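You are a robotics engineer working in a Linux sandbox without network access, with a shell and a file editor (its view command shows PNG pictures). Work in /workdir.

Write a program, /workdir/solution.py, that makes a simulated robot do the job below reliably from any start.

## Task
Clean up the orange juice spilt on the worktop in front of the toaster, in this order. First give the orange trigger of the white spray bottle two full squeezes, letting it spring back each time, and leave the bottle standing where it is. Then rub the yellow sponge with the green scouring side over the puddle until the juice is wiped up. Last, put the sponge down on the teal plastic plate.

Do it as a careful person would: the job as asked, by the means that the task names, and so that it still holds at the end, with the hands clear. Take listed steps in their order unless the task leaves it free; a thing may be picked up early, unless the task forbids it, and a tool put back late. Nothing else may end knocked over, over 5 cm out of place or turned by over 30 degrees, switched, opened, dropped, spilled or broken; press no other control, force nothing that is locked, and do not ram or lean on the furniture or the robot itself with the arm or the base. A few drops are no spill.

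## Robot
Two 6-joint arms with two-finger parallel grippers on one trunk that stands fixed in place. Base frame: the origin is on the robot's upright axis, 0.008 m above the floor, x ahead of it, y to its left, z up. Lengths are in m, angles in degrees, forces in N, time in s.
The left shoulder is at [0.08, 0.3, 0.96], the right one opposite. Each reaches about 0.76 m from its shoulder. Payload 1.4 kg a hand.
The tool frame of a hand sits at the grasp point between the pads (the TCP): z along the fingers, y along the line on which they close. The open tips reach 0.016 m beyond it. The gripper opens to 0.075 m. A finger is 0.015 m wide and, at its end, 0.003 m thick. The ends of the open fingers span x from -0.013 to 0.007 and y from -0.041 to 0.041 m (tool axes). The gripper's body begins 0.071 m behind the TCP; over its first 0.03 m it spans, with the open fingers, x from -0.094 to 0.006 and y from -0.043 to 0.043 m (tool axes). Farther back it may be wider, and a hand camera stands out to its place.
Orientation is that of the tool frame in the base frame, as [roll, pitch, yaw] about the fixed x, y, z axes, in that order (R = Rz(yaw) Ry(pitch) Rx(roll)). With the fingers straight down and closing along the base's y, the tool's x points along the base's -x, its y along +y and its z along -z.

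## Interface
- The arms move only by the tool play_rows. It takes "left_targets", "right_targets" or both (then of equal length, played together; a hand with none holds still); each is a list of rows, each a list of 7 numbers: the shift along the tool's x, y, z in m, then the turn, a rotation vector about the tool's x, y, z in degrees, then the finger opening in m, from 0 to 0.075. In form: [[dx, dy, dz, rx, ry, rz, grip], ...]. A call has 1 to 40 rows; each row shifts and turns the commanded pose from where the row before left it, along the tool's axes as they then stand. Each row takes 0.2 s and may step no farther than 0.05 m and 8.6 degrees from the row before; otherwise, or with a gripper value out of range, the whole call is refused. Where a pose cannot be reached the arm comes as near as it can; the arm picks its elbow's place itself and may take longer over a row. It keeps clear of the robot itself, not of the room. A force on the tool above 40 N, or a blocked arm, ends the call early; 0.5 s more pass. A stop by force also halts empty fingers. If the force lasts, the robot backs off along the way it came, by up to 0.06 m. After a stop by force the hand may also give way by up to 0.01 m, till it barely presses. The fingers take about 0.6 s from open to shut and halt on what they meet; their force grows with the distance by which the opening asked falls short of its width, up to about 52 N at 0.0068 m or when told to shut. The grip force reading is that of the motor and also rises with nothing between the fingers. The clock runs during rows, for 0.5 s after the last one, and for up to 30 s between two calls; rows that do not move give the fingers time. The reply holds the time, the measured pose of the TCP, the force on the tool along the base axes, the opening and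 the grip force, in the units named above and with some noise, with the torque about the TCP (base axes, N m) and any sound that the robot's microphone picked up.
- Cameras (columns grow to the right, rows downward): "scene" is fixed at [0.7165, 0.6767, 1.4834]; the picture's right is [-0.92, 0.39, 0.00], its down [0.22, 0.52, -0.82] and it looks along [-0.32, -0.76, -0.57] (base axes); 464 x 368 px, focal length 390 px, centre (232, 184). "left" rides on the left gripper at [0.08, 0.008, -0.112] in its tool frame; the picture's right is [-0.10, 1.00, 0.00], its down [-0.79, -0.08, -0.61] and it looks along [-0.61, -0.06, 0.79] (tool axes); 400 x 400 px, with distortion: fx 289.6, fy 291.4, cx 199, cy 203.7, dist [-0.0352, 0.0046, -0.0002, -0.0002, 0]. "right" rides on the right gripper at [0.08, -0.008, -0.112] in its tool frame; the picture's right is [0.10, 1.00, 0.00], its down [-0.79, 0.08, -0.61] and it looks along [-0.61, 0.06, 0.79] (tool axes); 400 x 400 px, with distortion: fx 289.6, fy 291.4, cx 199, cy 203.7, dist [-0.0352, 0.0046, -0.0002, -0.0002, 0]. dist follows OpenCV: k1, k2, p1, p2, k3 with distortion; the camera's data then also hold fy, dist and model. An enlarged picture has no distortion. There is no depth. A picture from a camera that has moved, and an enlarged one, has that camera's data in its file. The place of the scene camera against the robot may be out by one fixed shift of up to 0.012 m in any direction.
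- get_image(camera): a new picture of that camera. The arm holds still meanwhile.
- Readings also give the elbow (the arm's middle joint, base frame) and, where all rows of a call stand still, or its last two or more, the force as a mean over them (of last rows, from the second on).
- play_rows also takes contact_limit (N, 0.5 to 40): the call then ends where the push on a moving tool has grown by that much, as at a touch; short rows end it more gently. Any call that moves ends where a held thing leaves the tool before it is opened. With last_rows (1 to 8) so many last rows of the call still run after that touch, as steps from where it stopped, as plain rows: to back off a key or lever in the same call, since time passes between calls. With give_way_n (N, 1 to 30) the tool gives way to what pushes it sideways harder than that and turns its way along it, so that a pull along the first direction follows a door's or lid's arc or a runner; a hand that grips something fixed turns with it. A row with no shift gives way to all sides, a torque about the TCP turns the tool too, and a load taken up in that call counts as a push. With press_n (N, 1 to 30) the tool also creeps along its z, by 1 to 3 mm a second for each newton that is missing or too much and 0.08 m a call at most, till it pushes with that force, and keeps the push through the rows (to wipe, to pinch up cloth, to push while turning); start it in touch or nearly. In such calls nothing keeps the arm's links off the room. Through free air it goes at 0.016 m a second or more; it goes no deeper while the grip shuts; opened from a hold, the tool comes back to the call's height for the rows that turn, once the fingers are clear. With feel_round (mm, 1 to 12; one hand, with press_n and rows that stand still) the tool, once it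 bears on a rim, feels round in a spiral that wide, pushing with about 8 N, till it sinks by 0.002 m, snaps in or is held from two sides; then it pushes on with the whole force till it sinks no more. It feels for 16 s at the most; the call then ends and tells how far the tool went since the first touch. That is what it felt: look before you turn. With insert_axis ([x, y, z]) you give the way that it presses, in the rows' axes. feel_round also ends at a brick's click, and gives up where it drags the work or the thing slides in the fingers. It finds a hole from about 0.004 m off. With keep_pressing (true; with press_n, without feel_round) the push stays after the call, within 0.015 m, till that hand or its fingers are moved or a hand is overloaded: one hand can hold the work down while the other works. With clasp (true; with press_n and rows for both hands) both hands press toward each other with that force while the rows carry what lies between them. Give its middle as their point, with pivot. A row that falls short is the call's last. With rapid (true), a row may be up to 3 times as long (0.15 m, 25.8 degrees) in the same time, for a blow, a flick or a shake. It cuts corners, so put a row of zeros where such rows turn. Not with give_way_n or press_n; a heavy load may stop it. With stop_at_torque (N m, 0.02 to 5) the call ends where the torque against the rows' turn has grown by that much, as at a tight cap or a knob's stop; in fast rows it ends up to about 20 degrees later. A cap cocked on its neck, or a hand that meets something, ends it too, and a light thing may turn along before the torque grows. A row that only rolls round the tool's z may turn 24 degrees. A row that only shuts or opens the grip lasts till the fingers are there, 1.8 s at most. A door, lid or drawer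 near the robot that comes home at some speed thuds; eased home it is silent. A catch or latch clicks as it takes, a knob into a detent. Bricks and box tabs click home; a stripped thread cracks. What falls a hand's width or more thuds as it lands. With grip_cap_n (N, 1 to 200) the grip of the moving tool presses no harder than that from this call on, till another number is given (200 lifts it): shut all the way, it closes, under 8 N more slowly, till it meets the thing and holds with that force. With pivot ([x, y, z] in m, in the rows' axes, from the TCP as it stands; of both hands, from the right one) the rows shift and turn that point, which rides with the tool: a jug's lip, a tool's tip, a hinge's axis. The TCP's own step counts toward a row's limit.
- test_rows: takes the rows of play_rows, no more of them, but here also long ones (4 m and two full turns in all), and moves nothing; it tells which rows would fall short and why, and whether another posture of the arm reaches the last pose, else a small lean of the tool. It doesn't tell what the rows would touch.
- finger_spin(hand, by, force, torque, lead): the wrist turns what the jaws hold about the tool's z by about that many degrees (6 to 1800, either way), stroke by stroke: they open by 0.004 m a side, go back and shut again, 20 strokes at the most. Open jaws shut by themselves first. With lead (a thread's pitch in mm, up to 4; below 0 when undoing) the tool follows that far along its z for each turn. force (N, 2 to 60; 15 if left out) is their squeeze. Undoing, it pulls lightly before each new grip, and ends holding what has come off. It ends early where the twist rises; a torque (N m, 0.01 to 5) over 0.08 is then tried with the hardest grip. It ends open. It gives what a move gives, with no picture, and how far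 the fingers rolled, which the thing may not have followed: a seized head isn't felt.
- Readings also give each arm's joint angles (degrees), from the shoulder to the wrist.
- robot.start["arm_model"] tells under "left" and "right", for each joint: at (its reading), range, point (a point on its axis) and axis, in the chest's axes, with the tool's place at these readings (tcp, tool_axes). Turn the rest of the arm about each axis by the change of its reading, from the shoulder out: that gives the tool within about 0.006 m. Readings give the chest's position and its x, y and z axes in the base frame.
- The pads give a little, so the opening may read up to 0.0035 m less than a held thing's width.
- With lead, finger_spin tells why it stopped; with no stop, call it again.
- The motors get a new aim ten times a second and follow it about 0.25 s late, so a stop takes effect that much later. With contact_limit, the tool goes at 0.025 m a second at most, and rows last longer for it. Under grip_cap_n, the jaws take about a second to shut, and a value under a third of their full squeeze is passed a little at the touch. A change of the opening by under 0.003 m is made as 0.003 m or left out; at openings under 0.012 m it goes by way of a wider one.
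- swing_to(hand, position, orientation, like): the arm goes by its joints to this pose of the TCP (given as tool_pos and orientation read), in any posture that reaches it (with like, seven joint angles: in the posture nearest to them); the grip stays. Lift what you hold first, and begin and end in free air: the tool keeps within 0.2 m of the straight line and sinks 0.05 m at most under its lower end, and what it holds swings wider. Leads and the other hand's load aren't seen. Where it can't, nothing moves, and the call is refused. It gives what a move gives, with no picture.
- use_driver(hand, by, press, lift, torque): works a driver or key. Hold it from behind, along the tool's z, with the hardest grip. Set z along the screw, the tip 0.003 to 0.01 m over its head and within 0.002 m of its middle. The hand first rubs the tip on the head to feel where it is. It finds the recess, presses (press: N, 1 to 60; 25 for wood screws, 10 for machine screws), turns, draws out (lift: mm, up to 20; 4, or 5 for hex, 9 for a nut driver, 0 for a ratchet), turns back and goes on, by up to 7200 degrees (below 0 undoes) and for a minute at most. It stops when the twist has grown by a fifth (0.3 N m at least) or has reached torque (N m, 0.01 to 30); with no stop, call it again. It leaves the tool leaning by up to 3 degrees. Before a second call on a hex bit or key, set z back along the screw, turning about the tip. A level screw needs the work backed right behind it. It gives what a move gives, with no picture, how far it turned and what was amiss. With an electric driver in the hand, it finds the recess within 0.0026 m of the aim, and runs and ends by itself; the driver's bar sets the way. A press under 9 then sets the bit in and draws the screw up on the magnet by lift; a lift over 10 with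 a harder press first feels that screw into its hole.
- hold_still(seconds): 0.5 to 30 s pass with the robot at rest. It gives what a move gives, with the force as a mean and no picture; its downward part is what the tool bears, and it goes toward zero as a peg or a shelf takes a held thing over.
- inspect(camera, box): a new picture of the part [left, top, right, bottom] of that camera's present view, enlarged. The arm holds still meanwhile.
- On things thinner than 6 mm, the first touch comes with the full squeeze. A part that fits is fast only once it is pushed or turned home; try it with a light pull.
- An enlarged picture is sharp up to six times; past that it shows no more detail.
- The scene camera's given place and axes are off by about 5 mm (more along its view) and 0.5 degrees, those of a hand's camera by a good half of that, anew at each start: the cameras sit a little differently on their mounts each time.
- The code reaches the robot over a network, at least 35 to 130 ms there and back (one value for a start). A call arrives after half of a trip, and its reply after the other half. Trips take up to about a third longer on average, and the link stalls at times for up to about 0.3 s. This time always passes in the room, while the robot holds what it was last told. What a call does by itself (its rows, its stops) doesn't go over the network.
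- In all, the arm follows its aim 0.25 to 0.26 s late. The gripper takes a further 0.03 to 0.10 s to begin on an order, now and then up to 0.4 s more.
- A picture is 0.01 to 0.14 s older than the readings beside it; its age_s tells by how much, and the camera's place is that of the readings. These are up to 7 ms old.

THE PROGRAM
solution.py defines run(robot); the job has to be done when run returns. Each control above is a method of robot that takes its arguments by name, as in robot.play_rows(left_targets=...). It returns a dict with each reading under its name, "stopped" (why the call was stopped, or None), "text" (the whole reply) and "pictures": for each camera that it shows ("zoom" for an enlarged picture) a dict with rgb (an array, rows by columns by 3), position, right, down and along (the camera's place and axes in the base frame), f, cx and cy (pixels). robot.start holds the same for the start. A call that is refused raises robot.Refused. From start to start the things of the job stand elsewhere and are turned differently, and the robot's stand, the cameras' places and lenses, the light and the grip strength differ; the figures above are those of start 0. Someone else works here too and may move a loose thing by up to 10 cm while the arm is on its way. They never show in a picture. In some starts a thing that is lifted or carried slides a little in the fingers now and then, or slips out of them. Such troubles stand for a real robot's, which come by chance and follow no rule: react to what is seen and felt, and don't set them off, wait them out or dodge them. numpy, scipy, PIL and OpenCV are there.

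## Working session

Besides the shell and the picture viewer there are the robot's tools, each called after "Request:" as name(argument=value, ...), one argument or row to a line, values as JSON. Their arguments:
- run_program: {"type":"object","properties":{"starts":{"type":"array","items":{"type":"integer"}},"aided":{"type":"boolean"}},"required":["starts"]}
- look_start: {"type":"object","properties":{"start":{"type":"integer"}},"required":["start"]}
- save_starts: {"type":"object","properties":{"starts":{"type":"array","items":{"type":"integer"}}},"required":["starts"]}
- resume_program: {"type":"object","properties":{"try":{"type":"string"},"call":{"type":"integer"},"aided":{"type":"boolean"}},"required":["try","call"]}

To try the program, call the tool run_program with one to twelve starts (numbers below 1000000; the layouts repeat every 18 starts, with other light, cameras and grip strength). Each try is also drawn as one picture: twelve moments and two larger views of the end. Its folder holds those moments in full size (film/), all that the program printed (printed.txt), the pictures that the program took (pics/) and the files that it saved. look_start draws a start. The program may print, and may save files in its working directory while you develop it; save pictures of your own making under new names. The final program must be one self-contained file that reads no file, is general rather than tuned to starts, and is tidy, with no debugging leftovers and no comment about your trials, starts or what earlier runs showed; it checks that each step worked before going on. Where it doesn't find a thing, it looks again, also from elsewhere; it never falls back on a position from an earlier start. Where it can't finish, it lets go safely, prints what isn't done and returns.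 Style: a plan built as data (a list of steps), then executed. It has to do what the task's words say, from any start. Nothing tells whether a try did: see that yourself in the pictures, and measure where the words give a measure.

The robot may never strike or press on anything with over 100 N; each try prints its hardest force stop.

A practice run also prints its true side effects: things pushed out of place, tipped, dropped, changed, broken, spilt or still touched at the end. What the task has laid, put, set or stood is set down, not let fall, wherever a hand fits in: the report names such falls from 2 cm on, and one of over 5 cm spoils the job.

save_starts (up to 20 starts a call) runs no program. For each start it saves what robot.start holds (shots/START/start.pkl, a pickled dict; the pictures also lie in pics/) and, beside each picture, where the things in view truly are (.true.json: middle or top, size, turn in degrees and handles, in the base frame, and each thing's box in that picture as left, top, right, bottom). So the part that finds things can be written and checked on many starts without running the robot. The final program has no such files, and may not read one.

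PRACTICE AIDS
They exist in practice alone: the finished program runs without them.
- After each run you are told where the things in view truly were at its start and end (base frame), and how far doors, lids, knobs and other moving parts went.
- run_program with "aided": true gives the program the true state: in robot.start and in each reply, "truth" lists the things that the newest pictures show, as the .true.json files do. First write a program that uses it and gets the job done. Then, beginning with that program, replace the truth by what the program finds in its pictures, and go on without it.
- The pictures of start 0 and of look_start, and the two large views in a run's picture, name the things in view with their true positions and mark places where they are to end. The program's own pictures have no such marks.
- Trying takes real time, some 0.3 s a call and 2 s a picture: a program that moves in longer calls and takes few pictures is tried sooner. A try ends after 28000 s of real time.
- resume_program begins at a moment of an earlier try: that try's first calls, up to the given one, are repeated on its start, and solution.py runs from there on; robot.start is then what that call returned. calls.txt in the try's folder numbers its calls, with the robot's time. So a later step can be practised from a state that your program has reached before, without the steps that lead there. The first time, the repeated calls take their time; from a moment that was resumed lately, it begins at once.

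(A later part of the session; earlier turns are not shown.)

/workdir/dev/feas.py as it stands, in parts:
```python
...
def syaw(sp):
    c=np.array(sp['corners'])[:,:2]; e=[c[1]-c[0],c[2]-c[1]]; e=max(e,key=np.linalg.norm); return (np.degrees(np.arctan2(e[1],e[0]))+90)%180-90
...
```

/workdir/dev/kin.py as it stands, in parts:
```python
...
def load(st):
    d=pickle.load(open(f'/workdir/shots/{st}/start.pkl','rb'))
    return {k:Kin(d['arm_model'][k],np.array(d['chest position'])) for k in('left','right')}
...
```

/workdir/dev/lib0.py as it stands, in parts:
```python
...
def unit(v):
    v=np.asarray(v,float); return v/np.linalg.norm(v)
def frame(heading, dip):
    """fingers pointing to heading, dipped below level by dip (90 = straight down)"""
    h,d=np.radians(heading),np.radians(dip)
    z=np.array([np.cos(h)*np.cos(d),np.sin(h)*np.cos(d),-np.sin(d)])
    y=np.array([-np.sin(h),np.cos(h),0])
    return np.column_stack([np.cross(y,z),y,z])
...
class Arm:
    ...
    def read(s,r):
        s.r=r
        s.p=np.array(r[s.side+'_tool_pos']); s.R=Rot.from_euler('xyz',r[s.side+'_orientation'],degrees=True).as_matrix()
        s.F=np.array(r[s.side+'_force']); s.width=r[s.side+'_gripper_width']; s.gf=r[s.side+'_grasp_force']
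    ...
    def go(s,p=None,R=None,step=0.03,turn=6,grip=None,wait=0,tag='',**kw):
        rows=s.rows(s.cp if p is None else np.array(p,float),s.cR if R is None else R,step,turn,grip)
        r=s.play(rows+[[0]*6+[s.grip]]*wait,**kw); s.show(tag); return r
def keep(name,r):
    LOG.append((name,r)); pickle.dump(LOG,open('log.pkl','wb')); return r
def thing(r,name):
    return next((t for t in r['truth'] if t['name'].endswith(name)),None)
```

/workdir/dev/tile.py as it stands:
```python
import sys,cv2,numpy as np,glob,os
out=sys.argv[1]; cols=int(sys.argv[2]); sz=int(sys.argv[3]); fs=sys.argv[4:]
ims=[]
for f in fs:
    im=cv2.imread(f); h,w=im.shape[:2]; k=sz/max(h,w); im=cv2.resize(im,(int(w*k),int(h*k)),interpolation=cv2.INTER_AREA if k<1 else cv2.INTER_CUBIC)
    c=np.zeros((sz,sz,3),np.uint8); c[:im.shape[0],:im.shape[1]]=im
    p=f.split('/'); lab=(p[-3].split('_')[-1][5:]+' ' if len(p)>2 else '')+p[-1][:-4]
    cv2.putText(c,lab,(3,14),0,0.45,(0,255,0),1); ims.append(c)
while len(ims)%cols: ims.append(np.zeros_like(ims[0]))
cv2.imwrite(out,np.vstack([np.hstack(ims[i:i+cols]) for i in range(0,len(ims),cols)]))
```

View /workdir/dev/t.png

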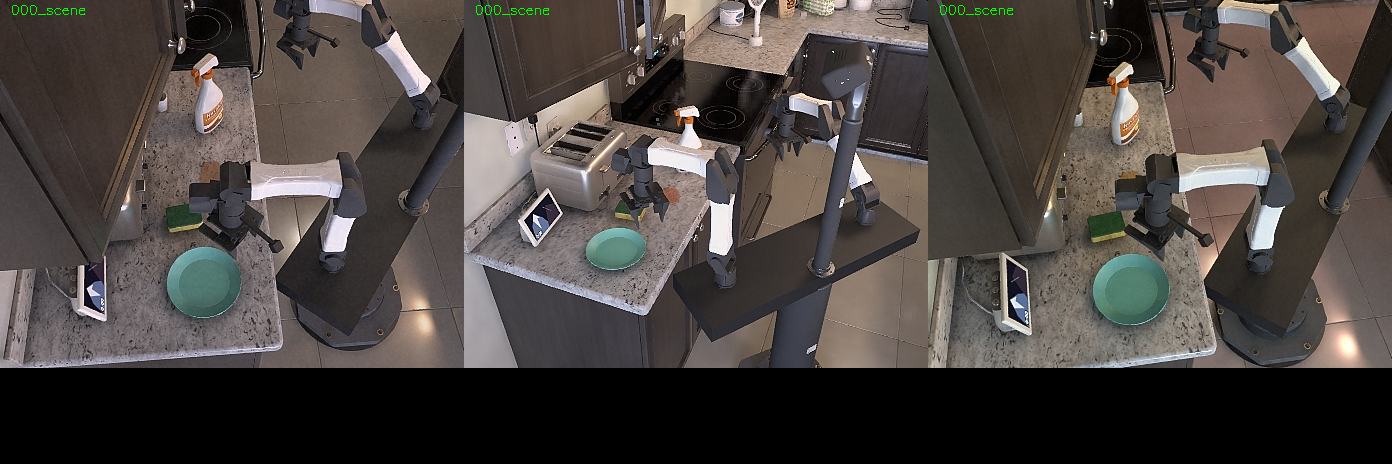

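```bash
cd /workdir/dev; cat > f2.py <<'E'
from feas import *
for s in list(range(26,36))+[44,62]:
    t={x['name']:x for x in json.load(open(f'../shots/{s}/pics/000_scene.true.json'))['things']}
    d=pickle.load(open(f'../shots/{s}/start.pkl','rb'))
    sp=t['sponge']
    print(s,s%18,sp['centre'],round(syaw(sp)),d['pictures']['scene']['position'],d['left_tool_pos'],d['right_tool_pos'],d['left_orientation'],d['right_orientation'])
    if s==26: print(t, d['text'])
E
python3 f2.py
```

```text
26 8 [0.451, 0.448, 0.923] 46 [-0.0317  0.9018  2.1504] [0.2426, 0.4645, 1.0371] [0.4972, -0.3021, 0.8848] [179.5, 1.6, 179.2] [180.0, 0.1, -179.9]
{'second spray bottle trigger': {'name': 'second spray bottle trigger', 'centre': [0.6, 0.168, 1.132], 'handles': [[0.6, 0.175, 1.126]], 'moves': 'turns', 'axis': [-1.0, 0.01, 0.0], 'pivot': [0.6, 0.164, 1.154], 'now': -0.0, 'shut_open': [0.0, 20.0], 'box': [195, 75, 201, 87]}, 'sponge': {'name': 'sponge', 'centre': [0.451, 0.448, 0.923], 'corners': [[0.504, 0.459, 0.91], [0.461, 0.501, 0.91], [0.399, 0.436, 0.923], [0.442, 0.394, 0.91]], 'top_z': 0.938, 'box': [166, 203, 203, 232]}, 'plastic plate': {'name': 'plastic plate', 'centre': [0.295, 0.566, 0.917], 'size': [0.19, 0.181, 0.022], 'yaw': -97.0, 'tilt': 0, 'foot_top_z': [0.906, 0.928], 'box': [167, 247, 241, 318]}, 'left toaster lever': {'name': 'left toaster lever', 'centre': [0.626, 0.558, 1.038], 'handles': [[0.543, 0.49, 1.062]], 'moves': 'slides', 'axis': [0.0, 0.0, -1.0], 'now': -0.0, 'shut_open': [0.0, 0.068], 'box': [136, 180, 146, 193]}, 'smart display': {'name': 'smart display', 'centre': [0.519, 0.748, 0.967], 'size': [0.176, 0.082, 0.121], 'yaw': -47.0, 'tilt': 0, 'foot_top_z': [0.906, 1.028], 'box': [69, 255, 107, 321]}, 'timer start key': {'name': 'timer start key',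 'centre': [0.534, 0.762, 1.007], 'handles': [[0.534, 0.762, 1.01]], 'moves': 'slides', 'axis': [0.0, 0.0, -1.0], 'now': -0.0, 'shut_open': [0.0, 0.002], 'box': [70, 275, 77, 281]}, 'add thirty seconds key': {'name': 'add thirty seconds key', 'centre': [0.513, 0.784, 1.007], 'handles': [[0.513, 0.784, 1.01]], 'moves': 'slides', 'axis': [0.0, 0.0, -1.0], 'now': -0.0, 'shut_open': [0.0, 0.002], 'box': [70, 287, 76, 293]}} time: 0.0
left_tool_pos: [0.2426, 0.4645, 1.0371]
left_orientation: [179.5, 1.6, 179.2]
left_force: [0.4, -0.1, -0.4]
left_torque: [-0.01, 0.0, -0.01]
left_gripper_width: 0.075
left_grasp_force: 0.0
left_joint angles: [-36.5, 1.4, 0.0, 89.8, 87.2, 89.4, -37.2]
left_elbow: [0.082, 0.3151, 1.224]
right_tool_pos: [0.4972, -0.3021, 0.8848]
right_orientation: [180.0, 0.1, -179.9]
right_force: [0.0, 0.3, -0.2]
right_torque: [0.0, -0.02, 0.02]
right_gripper_width: 0.075
right_grasp_force: 0.1
right_joint angles: [-0.1, 52.1, 0.0, 50.9, 76.9, 90.0, -0.3]
right_elbow: [0.2889, -0.3011, 1.122]
chest position: [0.0005, -0.0004, 0.96]
chest axes: [[1.0, -0.0014, 0.0], [0.0014, 1.0, 0.0], [0.0, 0.0, 1.0]]
27 9 [0.679, 0.055, 0.922] 65 [0.1609 0.5699 1.6708] [0.3057, 0.3012, 0.8841] [0.3078, -0.2998, 0.8844] [-180.0, 0.1, 179.8] [-179.7, 0.6, -179.4]
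28 10 [0.58, 0.032, 0.918] -43 [-0.0423  0.7953  1.8609] [0.3062, 0.3026, 0.8851] [0.3068, -0.3012, 0.8846] [179.7, 0.3, -179.9] [179.9, 0.3, -180.0]
29 11 [0.441, 0.036, 0.934] -2 [0.3773 0.7162 2.0248] [0.3058, 0.2996, 1.0331] [0.2363, -0.4625, 1.0342] [179.8, 0.1, 179.5] [-179.6, -0.2, 179.7]
30 12 [0.509, 0.099, 0.934] -75 [0.206  0.5021 1.6782] [0.3977, 0.2998, 0.8861] [0.3975, -0.2999, 0.8852] [179.6, 0.2, 179.4] [-179.6, 0.3, -179.5]
31 13 [0.436, 0.044, 0.919] 44 [0.7035 1.0075 1.7197] [0.3092, 0.2957, 0.8867] [0.3067, -0.2997, 0.884] [-179.4, 1.1, 179.8] [-179.7, 0.2, -179.4]
32 14 [0.525, 0.141, 0.935] -29 [0.4106 0.6079 1.8133] [0.2974, 0.2468, 0.8892] [0.3073, -0.2979, 0.8846] [179.5, -0.2, 179.9] [179.7, 0.6, -179.4]
33 15 [0.515, 0.118, 0.931] 46 [0.7826 0.7763 1.517 ] [0.2366, 0.4623, 1.0341] [0.3067, -0.2986, 0.8844] [179.6, -0.2, -179.7] [179.7, 0.4, -179.5]
34 16 [0.534, 0.016, 0.92] -50 [0.6381 0.4787 1.7483] [0.3061, 0.3021, 1.0329] [0.2364, -0.4631, 1.0345] [179.6, 0.1, 179.9] [-179.4, -0.1, 179.6]
35 17 [0.548, 0.129, 0.931] -48 [-0.3287  0.7542  2.3315] [0.306, 0.3007, 0.8851] [0.3002, -0.2454, 0.8843] [-179.8, 0.1, 180.0] [180.0, 0.4, -180.0]
44 8 [0.451, 0.448, 0.923] 46 [-0.8532  0.938   2.0503] [0.2427, 0.4648, 1.0372] [0.4967, -0.2997, 0.8846] [179.5, 1.6, 179.3] [179.7, 0.0, -179.7]
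62 8 [0.451, 0.448, 0.923] 46 [-0.0465  1.0012  2.0748] [0.2427, 0.4644, 1.0373] [0.4972, -0.3024, 0.8849] [179.5, 1.6, 179.2] [-180.0, 0.1, -179.9]
```

Request:
look_start(
  start=62,
)

```text
time: 0.0
left_tool_pos: [0.2427, 0.4644, 1.0373]
left_orientation: [179.5, 1.6, 179.2]
left_force: [-0.1, -0.5, -0.6]
left_torque: [-0.01, -0.01, 0.0]
left_gripper_width: 0.0749
left_grasp_force: 0.1
left_joint angles: [-36.5, 1.4, 0.0, 89.8, 87.2, 89.4, -37.2]
left_elbow: [0.0818, 0.3151, 1.2242]
right_tool_pos: [0.4972, -0.3024, 0.8849]
right_orientation: [-180.0, 0.1, -179.9]
right_force: [-0.7, -0.2, 0.3]
right_torque: [0.02, 0.0, 0.01]
right_gripper_width: 0.0749
right_grasp_force: 0.1
right_joint angles: [-0.1, 52.1, 0.0, 50.9, 76.9, 90.0, -0.3]
right_elbow: [0.289, -0.3011, 1.1222]
chest position: [0.0007, -0.0004, 0.96]
chest axes: [[1.0, -0.0014, 0.0], [0.0014, 1.0, 0.0], [0.0, 0.0, 1.0]]
pictures: runs/004_start62/pics/000_scene.png, runs/004_start62/pics/000_right.png, runs/004_start62/pics/000_left.png
```

```bash
cd /workdir; cat >> dev/lib0.py <<'E'
def proj(p,X):
    d=np.asarray(X,float)-p['position']; z=d@p['along']
    return np.stack([p['cx']+p['f']*(d@p['right'])/z,p['cy']+p.get('fy',p['f'])*(d@p['down'])/z],-1)
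def zoom(robot,X,rad,name='z'):
    p=robot.start['pictures']['scene']; u,v=proj(p,X); h=max(31,rad*p['f']/((np.array(X)-p['position'])@p['along'])); w=h*464/368
    return keep(name,robot.inspect(camera='scene',box=[int(max(0,u-w)),int(max(0,v-h)),int(min(464,u+w)),int(min(368,v+h))]))
E
cat > dev/e2.py <<'E'
def run(robot):
    s=robot.start; keep('start',s)
    L,Rr=Arm(robot,'left'),Arm(robot,'right')
    b=thing(s,'spray bottle'); t=thing(s,'trigger')
    zoom(robot,t['centre'],0.06,'head'); zoom(robot,b['centre'],0.15,'bottle'); zoom(robot,thing(s,'sponge')['centre'],0.06,'sponge'); zoom(robot,thing(s,'plate')['centre'],0.11,'plate')
    Rr.go([Rr.cp[0],Rr.cp[1],0.99])
    Rr.go([0.34,-0.25,1.10],frame(0,55))
    for i in range(3): Rr.go(tag='zero')
    for i in range(4): Rr.go(Rr.cp+[0,0,0.004],tag='up')
    for i in range(6): Rr.go(Rr.cp-[0,0,0.004],tag='dn')
    nz=b['yaw']+180; u=np.array([np.cos(np.radians(nz)),np.sin(np.radians(nz)),0])
    g=np.array(b['centre'])+u*0.015; g[2]=t['handles'][0][2]-0.005
    for dip,d in [(35,0.16),(15,0.12),(10,0.08),(10,0.045)]:
        R=frame(nz-90,dip)
        Rr.go(g-frame(nz-90,0)[:,2]*d,R,wait=1)
        keep('a',robot.get_image(camera='right'))
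    keep('hz',robot.inspect(camera='right',box=[100,100,300,300]))
    zoom(robot,t['centre'],0.09,'head2')
E
cat dev/lib0.py dev/e2.py > solution.py
```

```text
(no output)
```

Request:
run_program(
  starts=[5,7],
  aided=true,
)

```text
start 5: the program ran to its end; ended at 21 s after 29 calls; force stops 0; side effects: sponge was laid on the spill, not wiped over it; picture: runs/005_start5/film.png
truly, at the start (base frame, m): second spray bottle trigger middle [0.55, -0.267, 1.132], turned to -0.0 degrees (shut 0.0, open 20.0); sponge middle [0.64, 0.03, 0.923]; plastic plate middle [0.608, 0.226, 0.917], turned 167.0 degrees; spray bottle middle [0.524, -0.293, 1.041], turned -135.0 degrees; egg cup middle [0.666, -0.378, 0.934], turned -95.0 degrees; pot cupboard right door middle [0.426, -0.262, 0.479], turned to 0.0 degrees (shut 0.0, open 105.0)
truly, at the end (base frame, m): second spray bottle trigger middle [0.55, -0.267, 1.132], turned to -0.0 degrees (shut 0.0, open 20.0); sponge middle [0.64, 0.03, 0.923]; plastic plate middle [0.608, 0.226, 0.917], turned 167.0 degrees; spray bottle middle [0.524, -0.293, 1.041], turned -135.0 degrees; egg cup middle [0.666, -0.378, 0.934], turned -95.0 degrees; right toaster lever middle [0.829, -0.14, 1.038], slid to -0.0 (shut 0.0, open 0.068); left browning slider middle [0.743, 0.002, 0.95], slid to 0.027 (shut 0.0, open 0.054); toaster middle [0.866, -0.076, 1.002], turned -95.0 degrees; left toaster lever middle [0.841, -0.007, 1.038], slid to -0.0 (shut 0.0, open 0.068)
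truly, parts that move: second spray bottle trigger turns from 0 (shut) to 20 (open) degrees: -0 at the start, -0 to -0 on the way, -0 at the end; pot cupboard right door turns from 0 (shut) to 105 (open) degrees: 0 at the start, 0 to 0 on the way, 0 at the end; left browning slider slides from 0 (shut) to 54 (open) mm: 27 at the start, 27 to 27 on the way, 27 at the end; right toaster lever slides from 0 (shut) to 68 (open) mm: -0 at the start, -0 to -0 on the way, -0 at the end; right cancel key slides from 0 (shut) to 2 (open) mm: -0 at the start, -0 to -0 on the way, -0 at the end; right browning slider slides from 0 (shut) to 54 (open) mm: 27 at the start, 27 to 27 on the way, 27 at the end; left toaster lever slides from 0 (shut) to 68 (open) mm: -0 at the start, -0 to -0 on the way, -0 at the end
.1, 10.3] None
up right t 7.7 p [ 0.3401 -0.2504  1.1077] err mm [ 0.1 -0.4 -0.3] rot [ 0.1 -0.1  0.2] F [-2.5 -1.7 -3.6] T [0.04, -0.08, 0.05] w 0.075 gf 0.1 q [12.6, -13.5, 0.0, 90.6, 68.4, 97.1, 10.3] None
up right t 8.6 p [ 0.3408 -0.2508  1.1118] err mm [ 0.8 -0.8 -0.2] rot [ 0.1 -0.1  0.1] F [-2.7 -1.  -3.2] T [0.04, -0.04, 0.06] w 0.075 gf 0.1 q [12.5, -12.9, 0.0, 89.1, 69.4, 97.1, 10.3] None
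up right t 9.4 p [ 0.3399 -0.2509  1.115 ] err mm [-0.1 -0.9 -1. ] rot [-0.   0.1 -0. ] F [-2.2 -0.4 -4.9] T [0.05, -0.11, 0.02] w 0.075 gf 0.1 q [12.5, -12.5, 0.0, 87.9, 70.3, 97.1, 10.3] None
dn right t 10.2 p [ 0.3403 -0.2513  1.1144] err mm [ 0.3 -1.3  2.4] rot [-0.   0.1 -0. ] F [3.  0.3 5.6] T [-0.03, 0.09, 0.0] w 0.075 gf 0.1 q [12.5, -12.5, 0.0, 88.1, 70.1, 97.1, 10.3] None
dn right t 11.0 p [ 0.3404 -0.2512  1.1073] err mm [ 0.4 -1.2 -0.7] rot [-0.2  0.7 -0. ] F [2.3 1.  3.3] T [0.01, 0.06, 0.03] w 0.075 gf 0.0 q [12.5, -12.7, 0.0, 89.8, 69.3, 97.1, 10.3] None
dn right t 11.8 p [ 0.3395 -0.2511  1.104 ] err mm [-0.5 -1.1  0. ] rot [-0.1  0.6  0. ] F [3.5 0.7 5.7] T [-0.05, 0.1, 0.04] w 0.075 gf 0.0 q [12.5, -13.3, 0.0, 91.0, 68.5, 97.1, 10.3] None
dn right t 12.6 p [ 0.3395 -0.2509  1.0997] err mm [-0.5 -0.9 -0.3] rot [-0.2  0.6 -0. ] F [3.1 0.2 4.3] T [0.02, 0.06, 0.06] w 0.075 gf 0.1 q [12.6, -13.6, 0.0, 92.3, 67.6, 97.2, 10.3] None
dn right t 13.4 p [ 0.3402 -0.2505  1.095 ] err mm [ 0.2 -0.5 -1. ] rot [-0.2  0.7  0.1] F [ 3.8 -0.3  3.6] T [-0.02, 0.09, 0.05] w 0.075 gf 0.1 q [12.6, -13.9, 0.0, 93.7, 66.5, 97.2, 10.3] None
dn right t 14.3 p [ 0.3403 -0.2505  1.0918] err mm [ 0.3 -0.5 -0.2] rot [-0.2  0.6 -0. ] F [2.1 0.5 4.2] T [-0.04, 0.09, 0.06] w 0.075 gf 0.1 q [12.6, -14.2, 0.0, 94.7, 65.7, 97.2, 10.3] None
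 right t 16.7 p [ 0.4161 -0.1745  1.1202] err mm [-5.4 -5.2 -0.8] rot [0.5 0.8 2.3] F [-4.1 -6.1 -6.4] T [0.04, 0.01, 0.03] w 0.075 gf 0.1 q [35.8, 16.7, 0.0, 60.7, 87.5, 142.6, 71.0] None
 right t 18.4 p [ 0.4488 -0.1983  1.1143] err mm [-1.  -0.8 -6.7] rot [0.5 1.1 2.5] F [1.7 3.6 2.4] T [0.04, 0.06, 0.02] w 0.075 gf 0.0 q [35.7, 7.5, 0.0, 86.7, 50.9, 160.1, 53.1] None
 right t 19.8 p [ 0.476  -0.2259  1.114 ] err mm [-2.  -0.1 -7. ] rot [0.3 0.9 2.1] F [4.3 5.2 3.3] T [0.03, 0.05, 0.07] w 0.075 gf 0.0 q [30.7, 4.1, 0.0, 98.0, 22.2, 160.5, 32.3] None
 right t 21.1 p [ 0.4993 -0.2531  1.1226] err mm [-3.5 -2.5  1.6] rot [ 0.6 -0.3  1.7] F [ 0.  -0.5  1.1] T [-0.05, 0.03, -0.04] w 0.075 gf 0.2 q [25.2, 4.5, 0.0, 98.1, 13.4, 156.2, 24.8] None

start 7: the program ran to its end; ended at 20 s after 29 calls; force stops 0; side effects: sponge was laid on the spill, not wiped over it; picture: runs/005_start7/film.png
truly, at the start (base frame, m): second spray bottle trigger middle [0.631, -0.203, 1.145], turned to -0.0 degrees (shut 0.0, open 20.0); sponge middle [0.521, 0.062, 0.936]; plastic plate middle [0.563, 0.252, 0.931], turned 67.0 degrees; spray bottle middle [0.61, -0.233, 1.055], turned -125.0 degrees; egg cup middle [0.764, -0.291, 0.947], turned -85.0 degrees; pot cupboard right door middle [0.507, -0.221, 0.492], turned to 0.0 degrees (shut 0.0, open 105.0); pot cupboard left door middle [0.468, 0.198, 0.492], turned to 0.0 degrees (shut 0.0, open 105.0)
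truly, at the end (base frame, m): second spray bottle trigger middle [0.631, -0.203, 1.145], turned to -0.0 degrees (shut 0.0, open 20.0); sponge middle [0.521, 0.062, 0.936]; plastic plate middle [0.563, 0.252, 0.931], turned 67.0 degrees; spray bottle middle [0.61, -0.233, 1.055], turned -125.0 degrees; egg cup middle [0.764, -0.291, 0.947], turned -85.0 degrees; right cancel key middle [0.819, -0.034, 1.114], slid to -0.0 (shut 0.0, open 0.002); right browning slider middle [0.783, -0.037, 0.964], slid to 0.027 (shut 0.0, open 0.054); right toaster lever middle [0.882, -0.028, 1.051], slid to -0.0 (shut 0.0, open 0.068); left cancel key middle [0.806, 0.099, 1.114], slid to -0.0 (shut 0.0, open 0.002); left browning slider middle [0.771, 0.096, 0.964], slid to 0.027 (shut 0.0, open 0.054); toaster middle [0.906, 0.041, 1.016], turned -85.0 degrees; left toaster lever middle [0.87, 0.105, 1.051], slid to -0.0 (shut 0.0, open 0.068); pot cupboard left door middle [0.468, 0.198, 0.492], turned to 0.0 degrees (shut 0.0, open 105.0)
truly, parts that move: second spray bottle trigger turns from 0 (shut) to 20 (open) degrees: -0 at the start, -0 to -0 on the way, -0 at the end; pot cupboard right door turns from 0 (shut) to 105 (open) degrees: 0 at the start, 0 to 0 on the way, 0 at the end; pot cupboard left door turns from 0 (shut) to 105 (open) degrees: 0 at the start, 0 to 0 on the way, 0 at the end; right cancel key slides from 0 (shut) to 2 (open) mm: -0 at the start, -0 to -0 on the way, -0 at the end; right browning slider slides from 0 (shut) to 54 (open) mm: 27 at the start, 27 to 27 on the way, 27 at the end; left cancel key slides from 0 (shut) to 2 (open) mm: -0 at the start, -0 to -0 on the way, -0 at the end; left browning slider slides from 0 (shut) to 54 (open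) mm: 27 at the start, 27 to 27 on the way, 27 at the end; right toaster lever slides from 0 (shut) to 68 (open) mm: -0 at the start, -0 to -0 on the way, -0 at the end
7, 10.2] None
up right t 7.1 p [ 0.3394 -0.2503  1.1074] err mm [-0.6 -0.3 -0.6] rot [ 0.3 -0.1  0.3] F [-2.9 -0.9 -2.4] T [0.01, -0.05, 0.05] w 0.0749 gf 0.1 q [12.5, -13.7, 0.0, 90.8, 68.4, 96.7, 10.2] None
up right t 7.9 p [ 0.3398 -0.2505  1.1117] err mm [-0.2 -0.5 -0.3] rot [0.2 0.  0.3] F [-1.5 -1.9 -3.5] T [0.02, -0.04, -0.01] w 0.0749 gf 0.1 q [12.4, -13.1, 0.0, 89.2, 69.4, 96.7, 10.1] None
up right t 8.6 p [ 0.3396 -0.25    1.1158] err mm [-0.4 -0.  -0.2] rot [0.2 0.  0.3] F [-1.8 -2.9 -4.2] T [0.04, -0.07, 0.05] w 0.0749 gf 0.1 q [12.5, -12.7, 0.0, 87.9, 70.4, 96.7, 10.2] None
dn right t 9.4 p [ 0.3394 -0.2503  1.114 ] err mm [-0.6 -0.3  2. ] rot [0.2 0.1 0.3] F [ 2.1 -1.9  3.7] T [0.0, 0.1, 0.05] w 0.0749 gf 0.0 q [12.5, -12.7, 0.0, 88.3, 70.1, 96.7, 10.2] None
dn right t 10.2 p [ 0.3393 -0.2502  1.1069] err mm [-0.7 -0.2 -1.1] rot [0.1 0.8 0.3] F [ 2.3 -0.7  3.2] T [0.01, 0.09, 0.02] w 0.0749 gf 0.1 q [12.5, -12.9, 0.0, 89.9, 69.3, 96.7, 10.2] None
dn right t 10.9 p [ 0.34  -0.25   1.104] err mm [ 0. -0.  0.] rot [0.2 0.6 0.2] F [3.3 1.3 2.9] T [0.01, 0.08, 0.01] w 0.0749 gf 0.1 q [12.5, -13.2, 0.0, 91.0, 68.4, 96.8, 10.3] None
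dn right t 11.7 p [ 0.3398 -0.2492  1.1   ] err mm [-0.2  0.8  0. ] rot [0.2 0.6 0.3] F [ 4.5 -0.5  4.5] T [0.0, 0.05, 0.06] w 0.0749 gf 0.0 q [12.7, -13.5, 0.0, 92.2, 67.6, 96.8, 10.3] None
dn right t 12.4 p [ 0.3393 -0.2496  1.0961] err mm [-0.7  0.4  0.1] rot [0.2 0.7 0.3] F [3.3 0.2 2.3] T [0.0, 0.05, 0.01] w 0.0749 gf 0.0 q [12.6, -14.0, 0.0, 93.6, 66.7, 96.8, 10.3] None
dn right t 13.2 p [ 0.3397 -0.2495  1.0914] err mm [-0.3  0.5 -0.6] rot [0.2 0.6 0.3] F [ 2.1 -0.5  2.2] T [0.02, 0.07, 0.02] w 0.0749 gf 0.1 q [12.7, -14.4, 0.0, 94.9, 65.7, 96.8, 10.3] None
 right t 15.3 p [ 0.4874 -0.1303  1.1306] err mm [-0.1 -1.4 -4.4] rot [ 0.1 -0.1  0.3] F [3.9 1.9 2.6] T [0.01, 0.03, 0.02] w 0.0749 gf 0.2 q [34.7, 36.3, 0.0, 29.4, 87.3, 140.0, 56.7] None
 right t 16.9 p [ 0.5223 -0.1484  1.1291] err mm [ 2.   3.5 -5.9] rot [-0.   1.   0.4] F [3.6 4.7 3.2] T [0.04, 0.07, 0.02] w 0.0749 gf 0.1 q [34.7, 20.2, 0.0, 70.8, 37.9, 154.4, 35.5] None
 right t 18.2 p [ 0.5533 -0.173   1.1306] err mm [ 0.2  1.8 -4.4] rot [-0.4  0.6 -0.3] F [-1.1  1.4 -0.1] T [0.02, -0.06, -0.08] w 0.0749 gf 0.1 q [30.7, 19.5, 0.0, 78.6, 16.2, 154.1, 21.3] None
 right t 19.4 p [ 0.5773 -0.1953  1.1359] err mm [-4.4 -0.4  0.9] rot [-0.1  0.2 -0.4] F [-5.3 -2.5 -0.3] T [-0.03, -0.01, -0.04] w 0.0749 gf 0.1 q [26.6, 21.5, 0.0, 75.6, 13.7, 150.3, 18.0] None
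```

```bash
cd /workdir; P=runs/005_start5/pics; ls $P/*.png | wc -l; python3 dev/tile.py dev/t.png 4 360 $(ls $P/*.png | tail -n +4) $(ls runs/005_start7/pics/*.png | tail -n 2)
```

```text
13
```

View /workdir/dev/t.png

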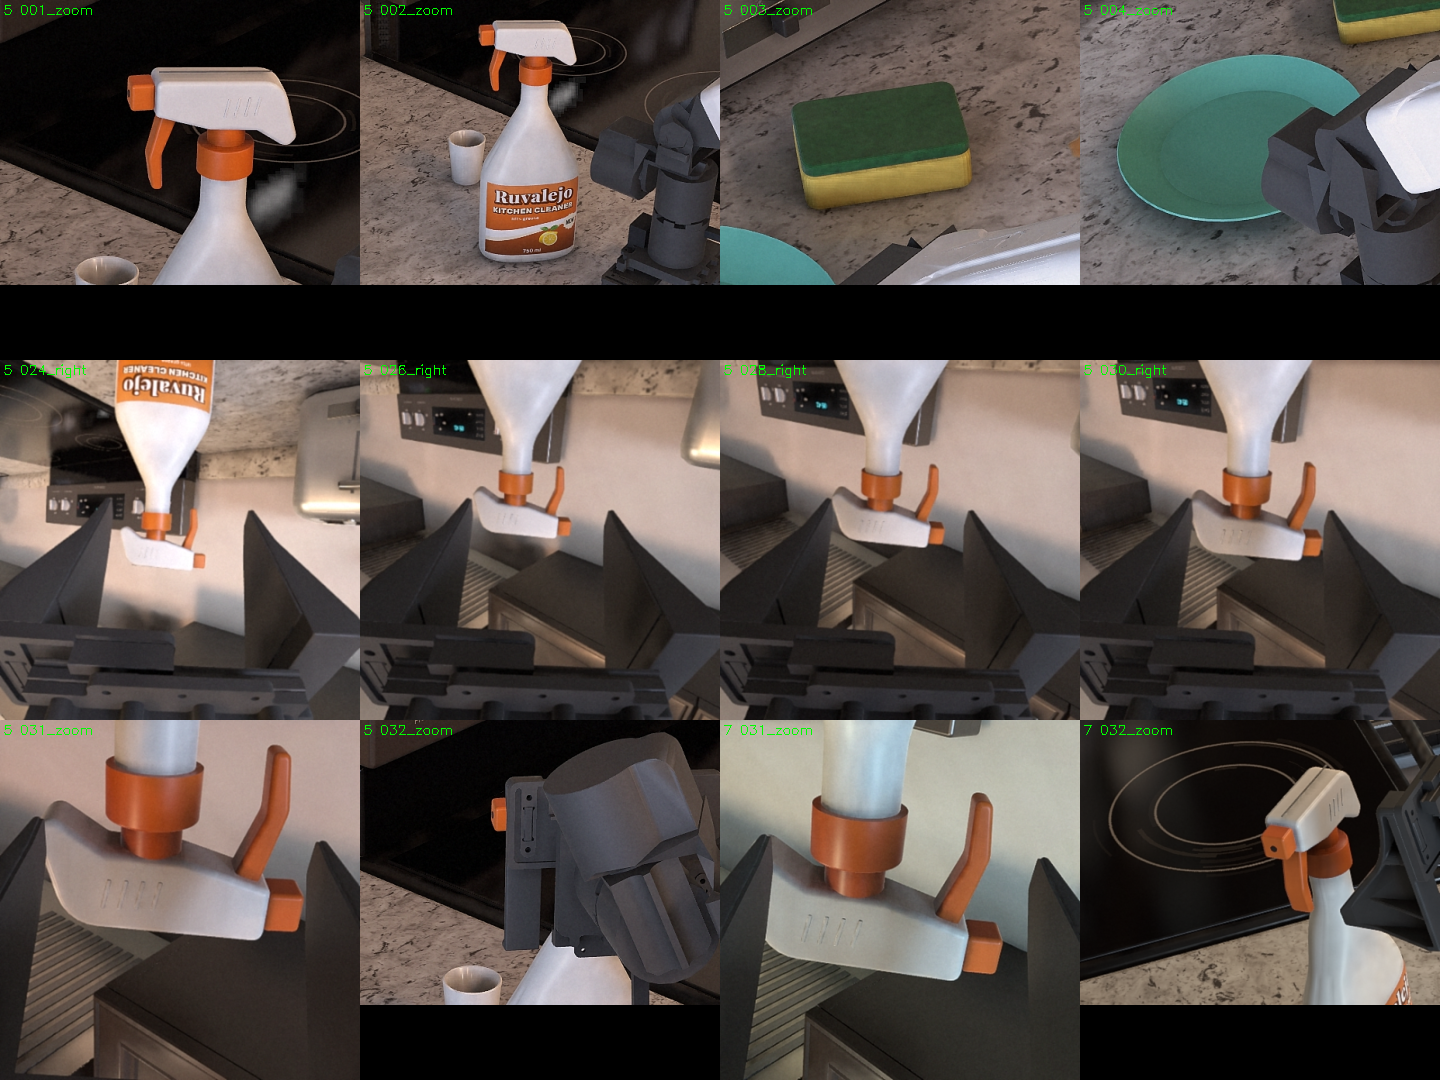

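```bash
cd /workdir/dev; cat > rect.py <<'E'
from lib0 import *
import sys
L=dict(pickle.load(open('../runs/005_start5/log.pkl','rb')))
s=L['start']; b=thing(s,'spray bottle'); t=thing(s,'trigger')
nz=np.radians(b['yaw']+180); u=np.array([np.cos(nz),np.sin(nz),0]); o=np.array([*b['centre'][:2],b['foot_top_z'][0]])
outs=[]
for nm in('head','hz'):
    p=L[nm]['pictures']['zoom']
    U,Z=np.meshgrid(np.arange(-70,80,0.2),np.arange(290,160,-0.2))
    X=o+U[...,None]*u*1e-3+Z[...,None]*np.array([0,0,1e-3]); uv=proj(p,X).astype(np.float32)
    im=cv2.remap(np.ascontiguousarray(p['rgb'][:,:,::-1]),uv[...,0],uv[...,1],cv2.INTER_CUBIC)
    for a in range(-70,80,10): x=int((a+70)*5); cv2.line(im,(x,0),(x,650),(0,200,0),1); cv2.putText(im,str(a),(x+2,12),0,0.4,(0,255,255))
    for a in range(170,290,10): y=int((290-a)*5); cv2.line(im,(0,y),(750,y),(0,200,0),1); cv2.putText(im,str(a),(2,y-2),0,0.4,(0,255,255))
    outs.append(im)
cv2.imwrite('t.png',np.hstack(outs))
import json
A=[]
for st in [0,1,2,3,5,6,7,9,10,11,12,13,14,15,16,17]:
    tt={x['name']:x for x in json.load(open(f'../shots/{st}/pics/000_scene.true.json'))['things']}
    b=tt['spray bottle']; t=tt['second spray bottle trigger']
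    nz=np.radians(b['yaw']+180); u=np.array([np.cos(nz),np.sin(nz),0]); o=np.array([*b['centre'][:2],b['foot_top_z'][0]])
    A.append([[(np.array(q)-o)@u,q[2]-o[2]] for q in(t['pivot'],t['centre'],t['handles'][0])])
print(np.mean(A,0)*1e3)
E
python3 rect.py
```

```text
[[ 32.37035209 248.        ]
 [ 36.60261936 225.125     ]
 [ 43.35662392 220.        ]]
```

View /workdir/dev/t.png

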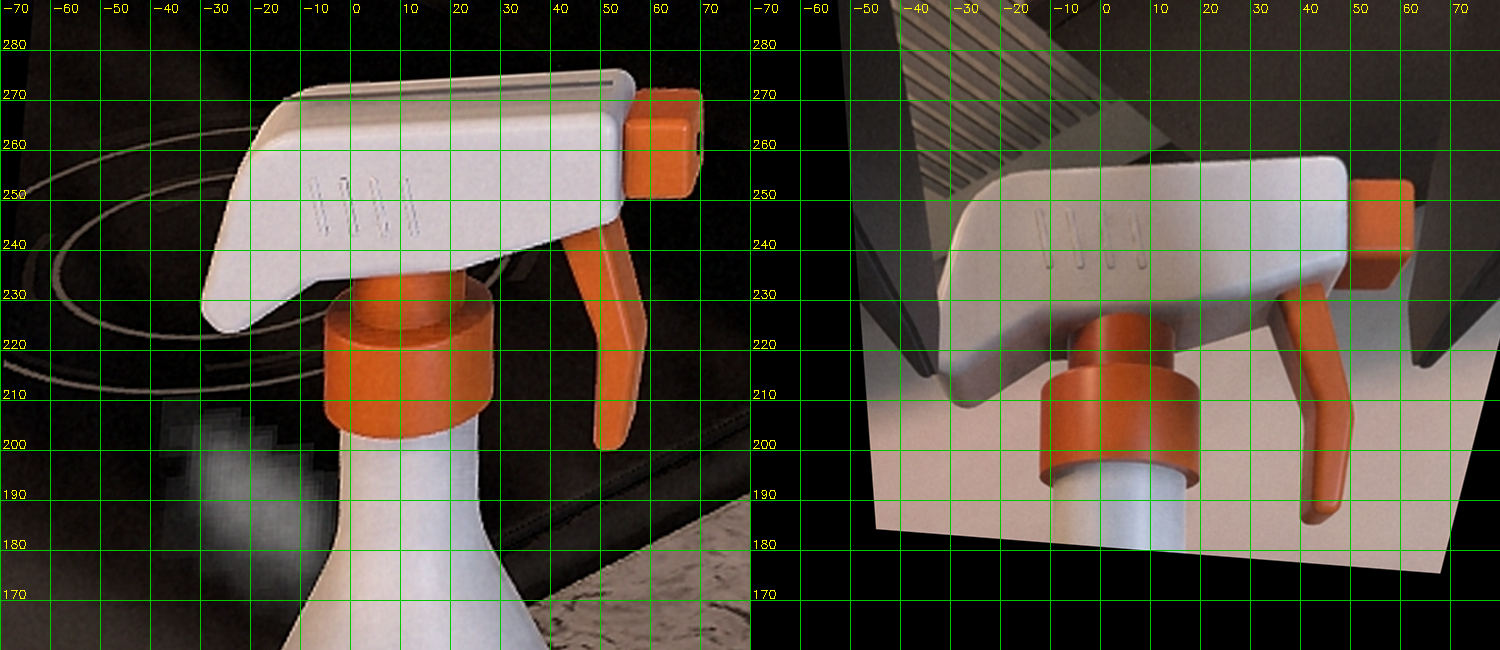

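```bash
cd /workdir/dev; cat > fing.py <<'E'
from lib0 import *
def canon(r,side,k=4):
    p=r['pictures'][side]
    K=np.array([[p['f'],0,p['cx']],[0,p['fy'],p['cy']],[0,0,1]])
    Rt=Rot.from_euler('xyz',r[side+'_orientation'],degrees=True).as_matrix()
    Rc=np.column_stack([p['right'],p['down'],p['along']]); Rct=Rt.T@Rc
    C=Rt.T@(p['position']-r[side+'_tool_pos'])
    V=np.array([[0,1,0],[-0.8,0,-0.6],[-0.6,0,0.8]]).T
    K2=np.array([[290*k,0,150*k+(-15*k if side=='right' else 15*k)],[0,290*k,60*k],[0,0,1]])
    m1,m2=cv2.initUndistortRectifyMap(K,np.array(p['dist']),V.T@Rct,K2,(300*k,170*k),cv2.CV_32FC1)
    return cv2.remap(np.ascontiguousarray(p['rgb'][:,:,::-1]),m1,m2,cv2.INTER_CUBIC),K2,V,C
if __name__=='__main__':
    L=pickle.load(open('../runs/002_start0/log.pkl','rb'))
    A=[r for n,r in L if n=='a']
    o=[]
    for r,side in((A[1],'left'),(A[4],'right')):
        im,K2,V,C=canon(r,side); print(C); im=(255*(im/255.)**0.6).astype(np.uint8); o.append(im)
    cv2.imwrite('t.png',np.vstack(o))
    for s in (0,1,2,3,20,21):
        d=pickle.load(open(f'../shots/{s}/start.pkl','rb'))
        for side in('left','right'):
            p=d['pictures'][side]; print(s,side,canon(d,side)[3].round(4),p['f'],p['fy'],p['cx'],p['cy'],p['dist'],p['model'],p['rgb'].shape)
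E
python3 fing.py
```

```text
Traceback (most recent call last):
  File "/workdir/dev/fing.py", line 17, in <module>
    im,K2,V,C=canon(r,side); print(C); im=(255*(im/255.)**0.6).astype(np.uint8); o.append(im)
              ~~~~~^^^^^^^^
  File "/workdir/dev/fing.py", line 5, in canon
    Rt=Rot.from_euler('xyz',r[side+'_orientation'],degrees=True).as_matrix()
                            ~^^^^^^^^^^^^^^^^^^^^^
KeyError: 'left_orientation'
```

View /workdir/dev/t.png

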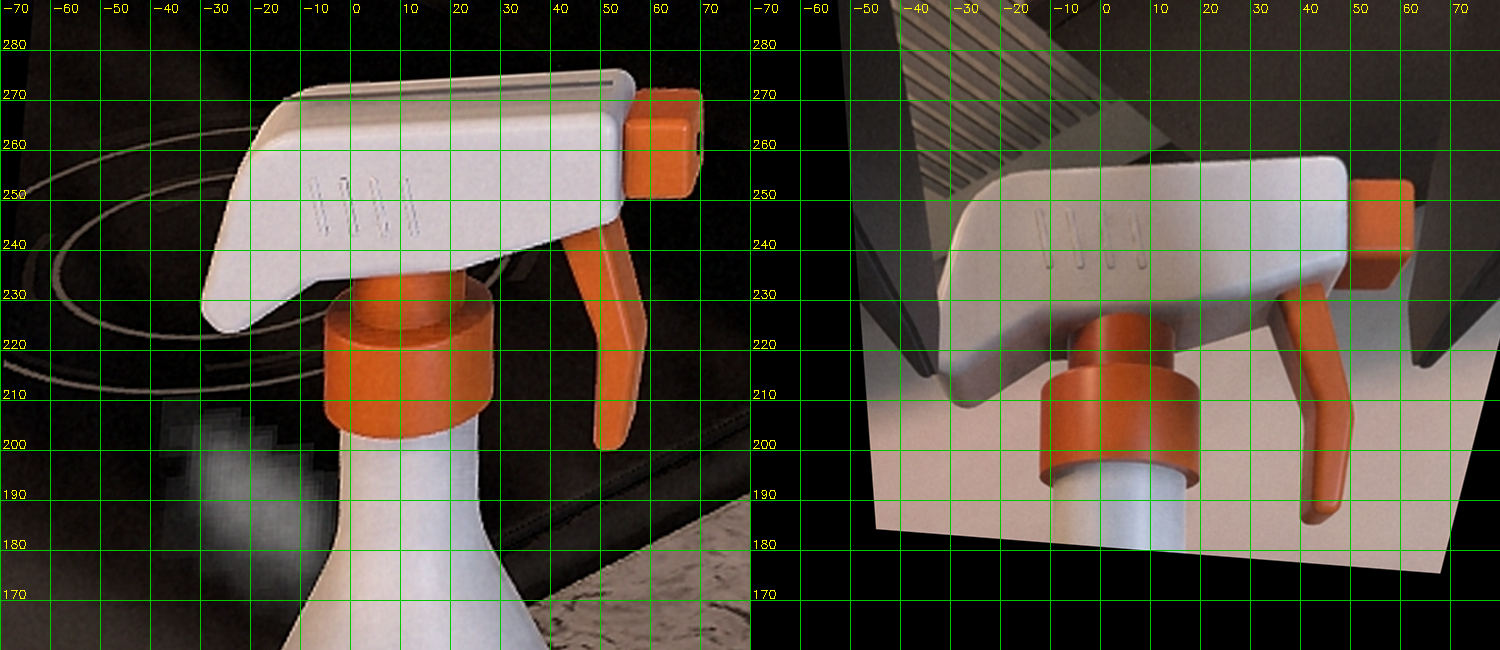

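```bash
cd /workdir/dev; python3 - <<'E'
s=open('fing.py').read()
s=s.replace("def canon(r,side,k=4):","def canon(r,side,k=4,rgb=None):").replace("np.ascontiguousarray(p['rgb'][:,:,::-1])","np.ascontiguousarray((p['rgb'] if rgb is None else rgb)[:,:,::-1])")
s=s.replace("canon(r,side); print(C)","canon(pickle.load(open('../shots/0/start.pkl','rb')),side,rgb=r['pictures'][side]['rgb']); print(C,r.keys(),r['text'])")
open('fing.py','w').write(s)
E
python3 fing.py
```

```text
[ 0.0791058   0.00891691 -0.11138645] dict_keys(['stopped', 'text', 'taken', 'truth', 'pictures']) taken
[ 0.08077584 -0.00720503 -0.11299421] dict_keys(['stopped', 'text', 'taken', 'truth', 'pictures']) taken
0 left [ 0.0791  0.0089 -0.1114] 289.6 291.4 199.0 203.7 [-0.0352  0.0046 -0.0002 -0.0002  0.    ] radial (400, 400, 3)
0 right [ 0.0808 -0.0072 -0.113 ] 289.6 291.4 199.0 203.7 [-0.0352  0.0046 -0.0002 -0.0002  0.    ] radial (400, 400, 3)
1 left [ 0.0792  0.0084 -0.1111] 289.6 291.4 199.0 203.7 [-0.0352  0.0046 -0.0002 -0.0002  0.    ] radial (400, 400, 3)
1 right [ 0.0805 -0.0073 -0.1133] 289.6 291.4 199.0 203.7 [-0.0352  0.0046 -0.0002 -0.0002  0.    ] radial (400, 400, 3)
2 left [ 0.0797  0.009  -0.1106] 289.6 291.4 199.0 203.7 [-0.0352  0.0046 -0.0002 -0.0002  0.    ] radial (400, 400, 3)
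2 right [ 0.0807 -0.0074 -0.1128] 289.6 291.4 199.0 203.7 [-0.0352  0.0046 -0.0002 -0.0002  0.    ] radial (400, 400, 3)
3 left [ 0.0791  0.0089 -0.111 ] 289.6 291.4 199.0 203.7 [-0.0352  0.0046 -0.0002 -0.0002  0.    ] radial (400, 400, 3)
3 right [ 0.0808 -0.0072 -0.1129] 289.6 291.4 199.0 203.7 [-0.0352  0.0046 -0.0002 -0.0002  0.    ] radial (400, 400, 3)
20 left [ 0.0791  0.0087 -0.111 ] 289.6 291.4 199.0 203.7 [-0.0352  0.0046 -0.0002 -0.0002  0.    ] radial (400, 400, 3)
20 right [ 0.0809 -0.0071 -0.113 ] 289.6 291.4 199.0 203.7 [-0.0352  0.0046 -0.0002 -0.0002  0.    ] radial (400, 400, 3)
21 left [ 0.0791  0.0085 -0.1112] 289.6 291.4 199.0 203.7 [-0.0352  0.0046 -0.0002 -0.0002  0.    ] radial (400, 400, 3)
21 right [ 0.0807 -0.0073 -0.1128] 289.6 291.4 199.0 203.7 [-0.0352  0.0046 -0.0002 -0.0002  0.    ] radial (400, 400, 3)
```

View /workdir/dev/t.png

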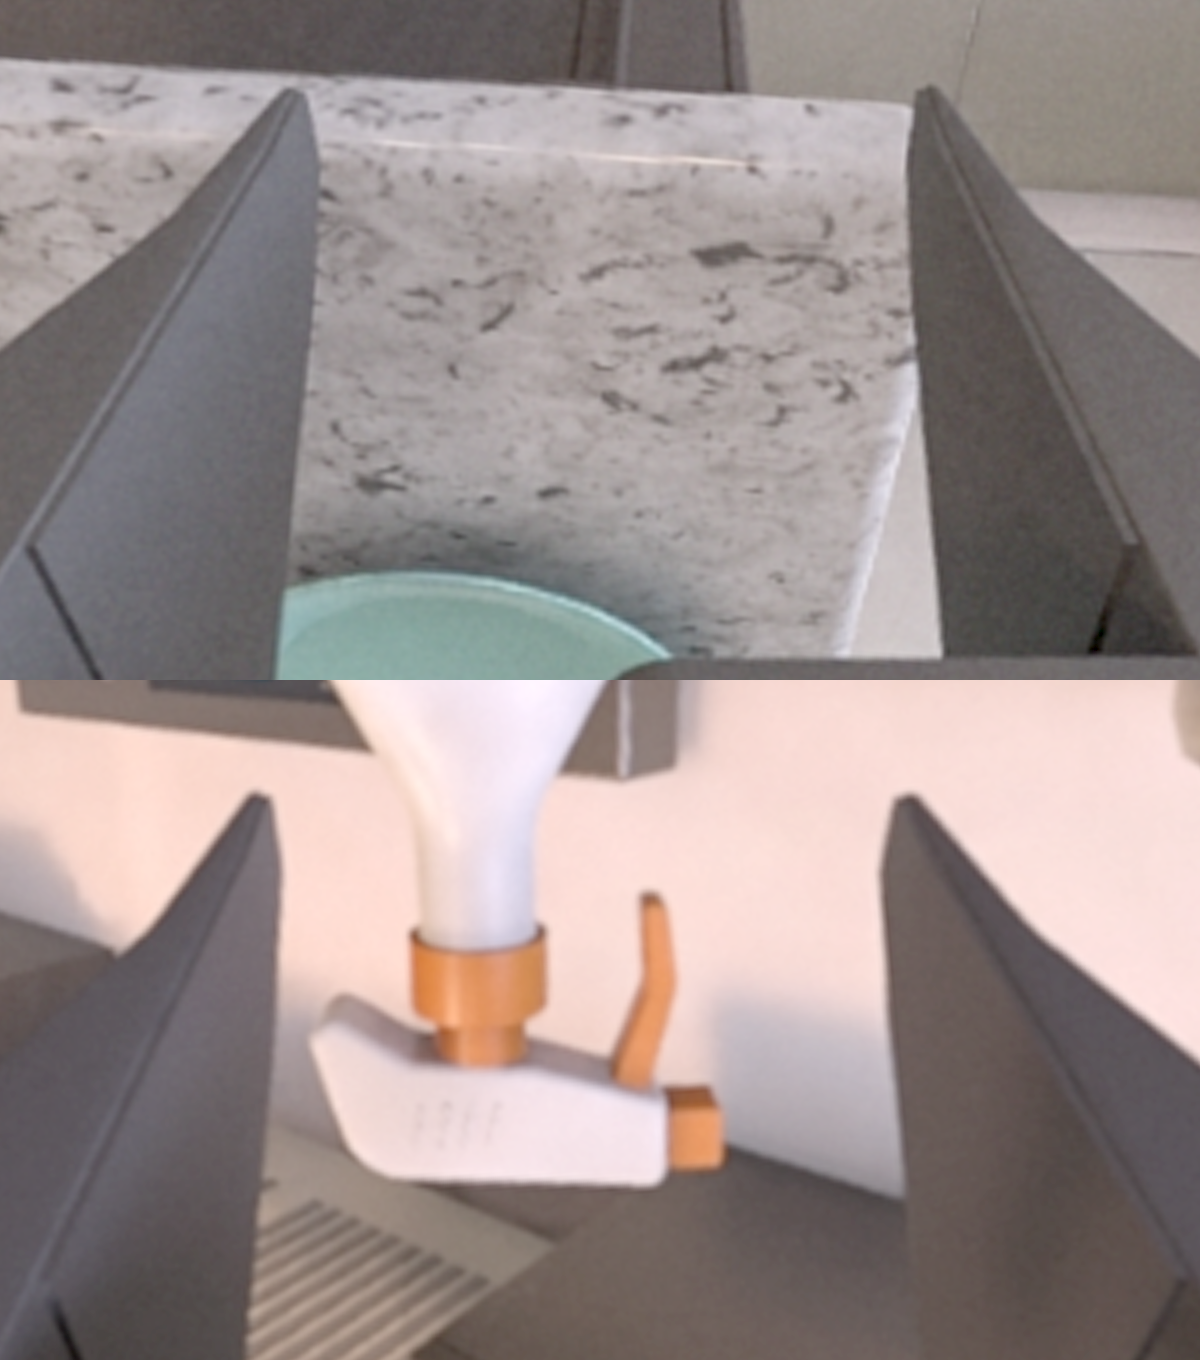

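```bash
cd /workdir/dev; cat > fing2.py <<'E'
from lib0 import *
from scipy.optimize import least_squares
V=np.array([[0,1,0],[-0.8,0,-0.6],[-0.6,0,0.8]]).T
obs=[(660,[[(303,92),(286,88),(320,165),(274,678),(172,218),(0,352),(28,545)],[(918,90),(935,86),(907,165),(943,658),(1038,218),(1200,362),(1135,543)]]),
(540,[[(269,118),(250,113),(282,192),(245,678),(148,248),(0,385),(50,618)],[(895,119),(915,114),(881,192),(915,678),(1030,250),(1200,388),(1185,600)]])]
C0=np.array([[0.0791,0.0089,-0.1114],[0.0808,-0.0072,-0.113]])
def pts(x):
    return np.array([[x[0],.038,.016],[x[0],x[1],.016],[x[2],.038,.016],[x[3],.038,-.04],[.0062,x[4],x[5]],[.0062,x[6],-.035],[.0062,.038,x[7]]])
def res(x):
    P=pts(x); o=[]
    for k,(cx,f2) in enumerate(obs):
        C=C0[k]+x[8+3*k:11+3*k]; Rv=Rot.from_rotvec(x[14+3*k:17+3*k]).as_matrix()@V
        for sg,uv in zip((-1,1),f2):
            q=(P*[1,sg,1]-C)@Rv; q=q[:,:2]/q[:,2:]*1160+[cx,240]; uv=np.array(uv,float)
            for i in (0,1,2,4,6): o+=list(q[i]-uv[i])
            for i,j in((3,2),(5,4)): d=unit(q[i]-q[j]); e=uv[i]-q[j]; o.append(d[0]*e[1]-d[1]*e[0])
    return np.r_[o,x[8:14]/0.003,x[14:]/0.005,(x[0]-0.0062)/0.0005]
r=least_squares(res,np.r_[.006,.0405,-.005,-.05,.044,-.01,.05,-.055,np.zeros(12)],x_scale=1e-3)
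print(pts(r.x).round(4),r.x[8:14].round(4),np.degrees(r.x[14:]).round(2),r.fun.round(1))
E
python3 fing2.py
```

```text
[[ 0.0019  0.038   0.016 ]
 [ 0.0019  0.0401  0.016 ]
 [-0.0092  0.038   0.016 ]
 [-0.0536  0.038  -0.04  ]
 [ 0.0062  0.0421 -0.0178]
 [ 0.0062  0.0485 -0.035 ]
 [ 0.0062  0.038  -0.0583]] [-0.0093 -0.0044  0.0002 -0.0093  0.0016  0.006 ] [-0.46  1.36 -0.26 -0.26  1.22 -0.15] [ 0.5 -2.5  0.1  1.4 -1.5  1.  -2.9 -2.5  2.5  2.8  2.1 -1.6  2.4 -0.5
  2.6  3.5  1.8  0.8 -3.9 -3.2 -1.4  0.9 -1.3  1.3 -2.8 -3.  -1.5  2.
 -4.  -0.5  2.5  3.4 -0.9 -8.5  2.2  3.8 -1.6 -4.1 -4.   0.9 -3.3 -0.7
  3.6  0.8 -0.7  6.9  4.8  0.9 -3.1 -1.5  0.1 -3.1  0.5  2.  -1.6  4.8
 -0.9 -0.9  4.2 -0.5 -8.6]
```

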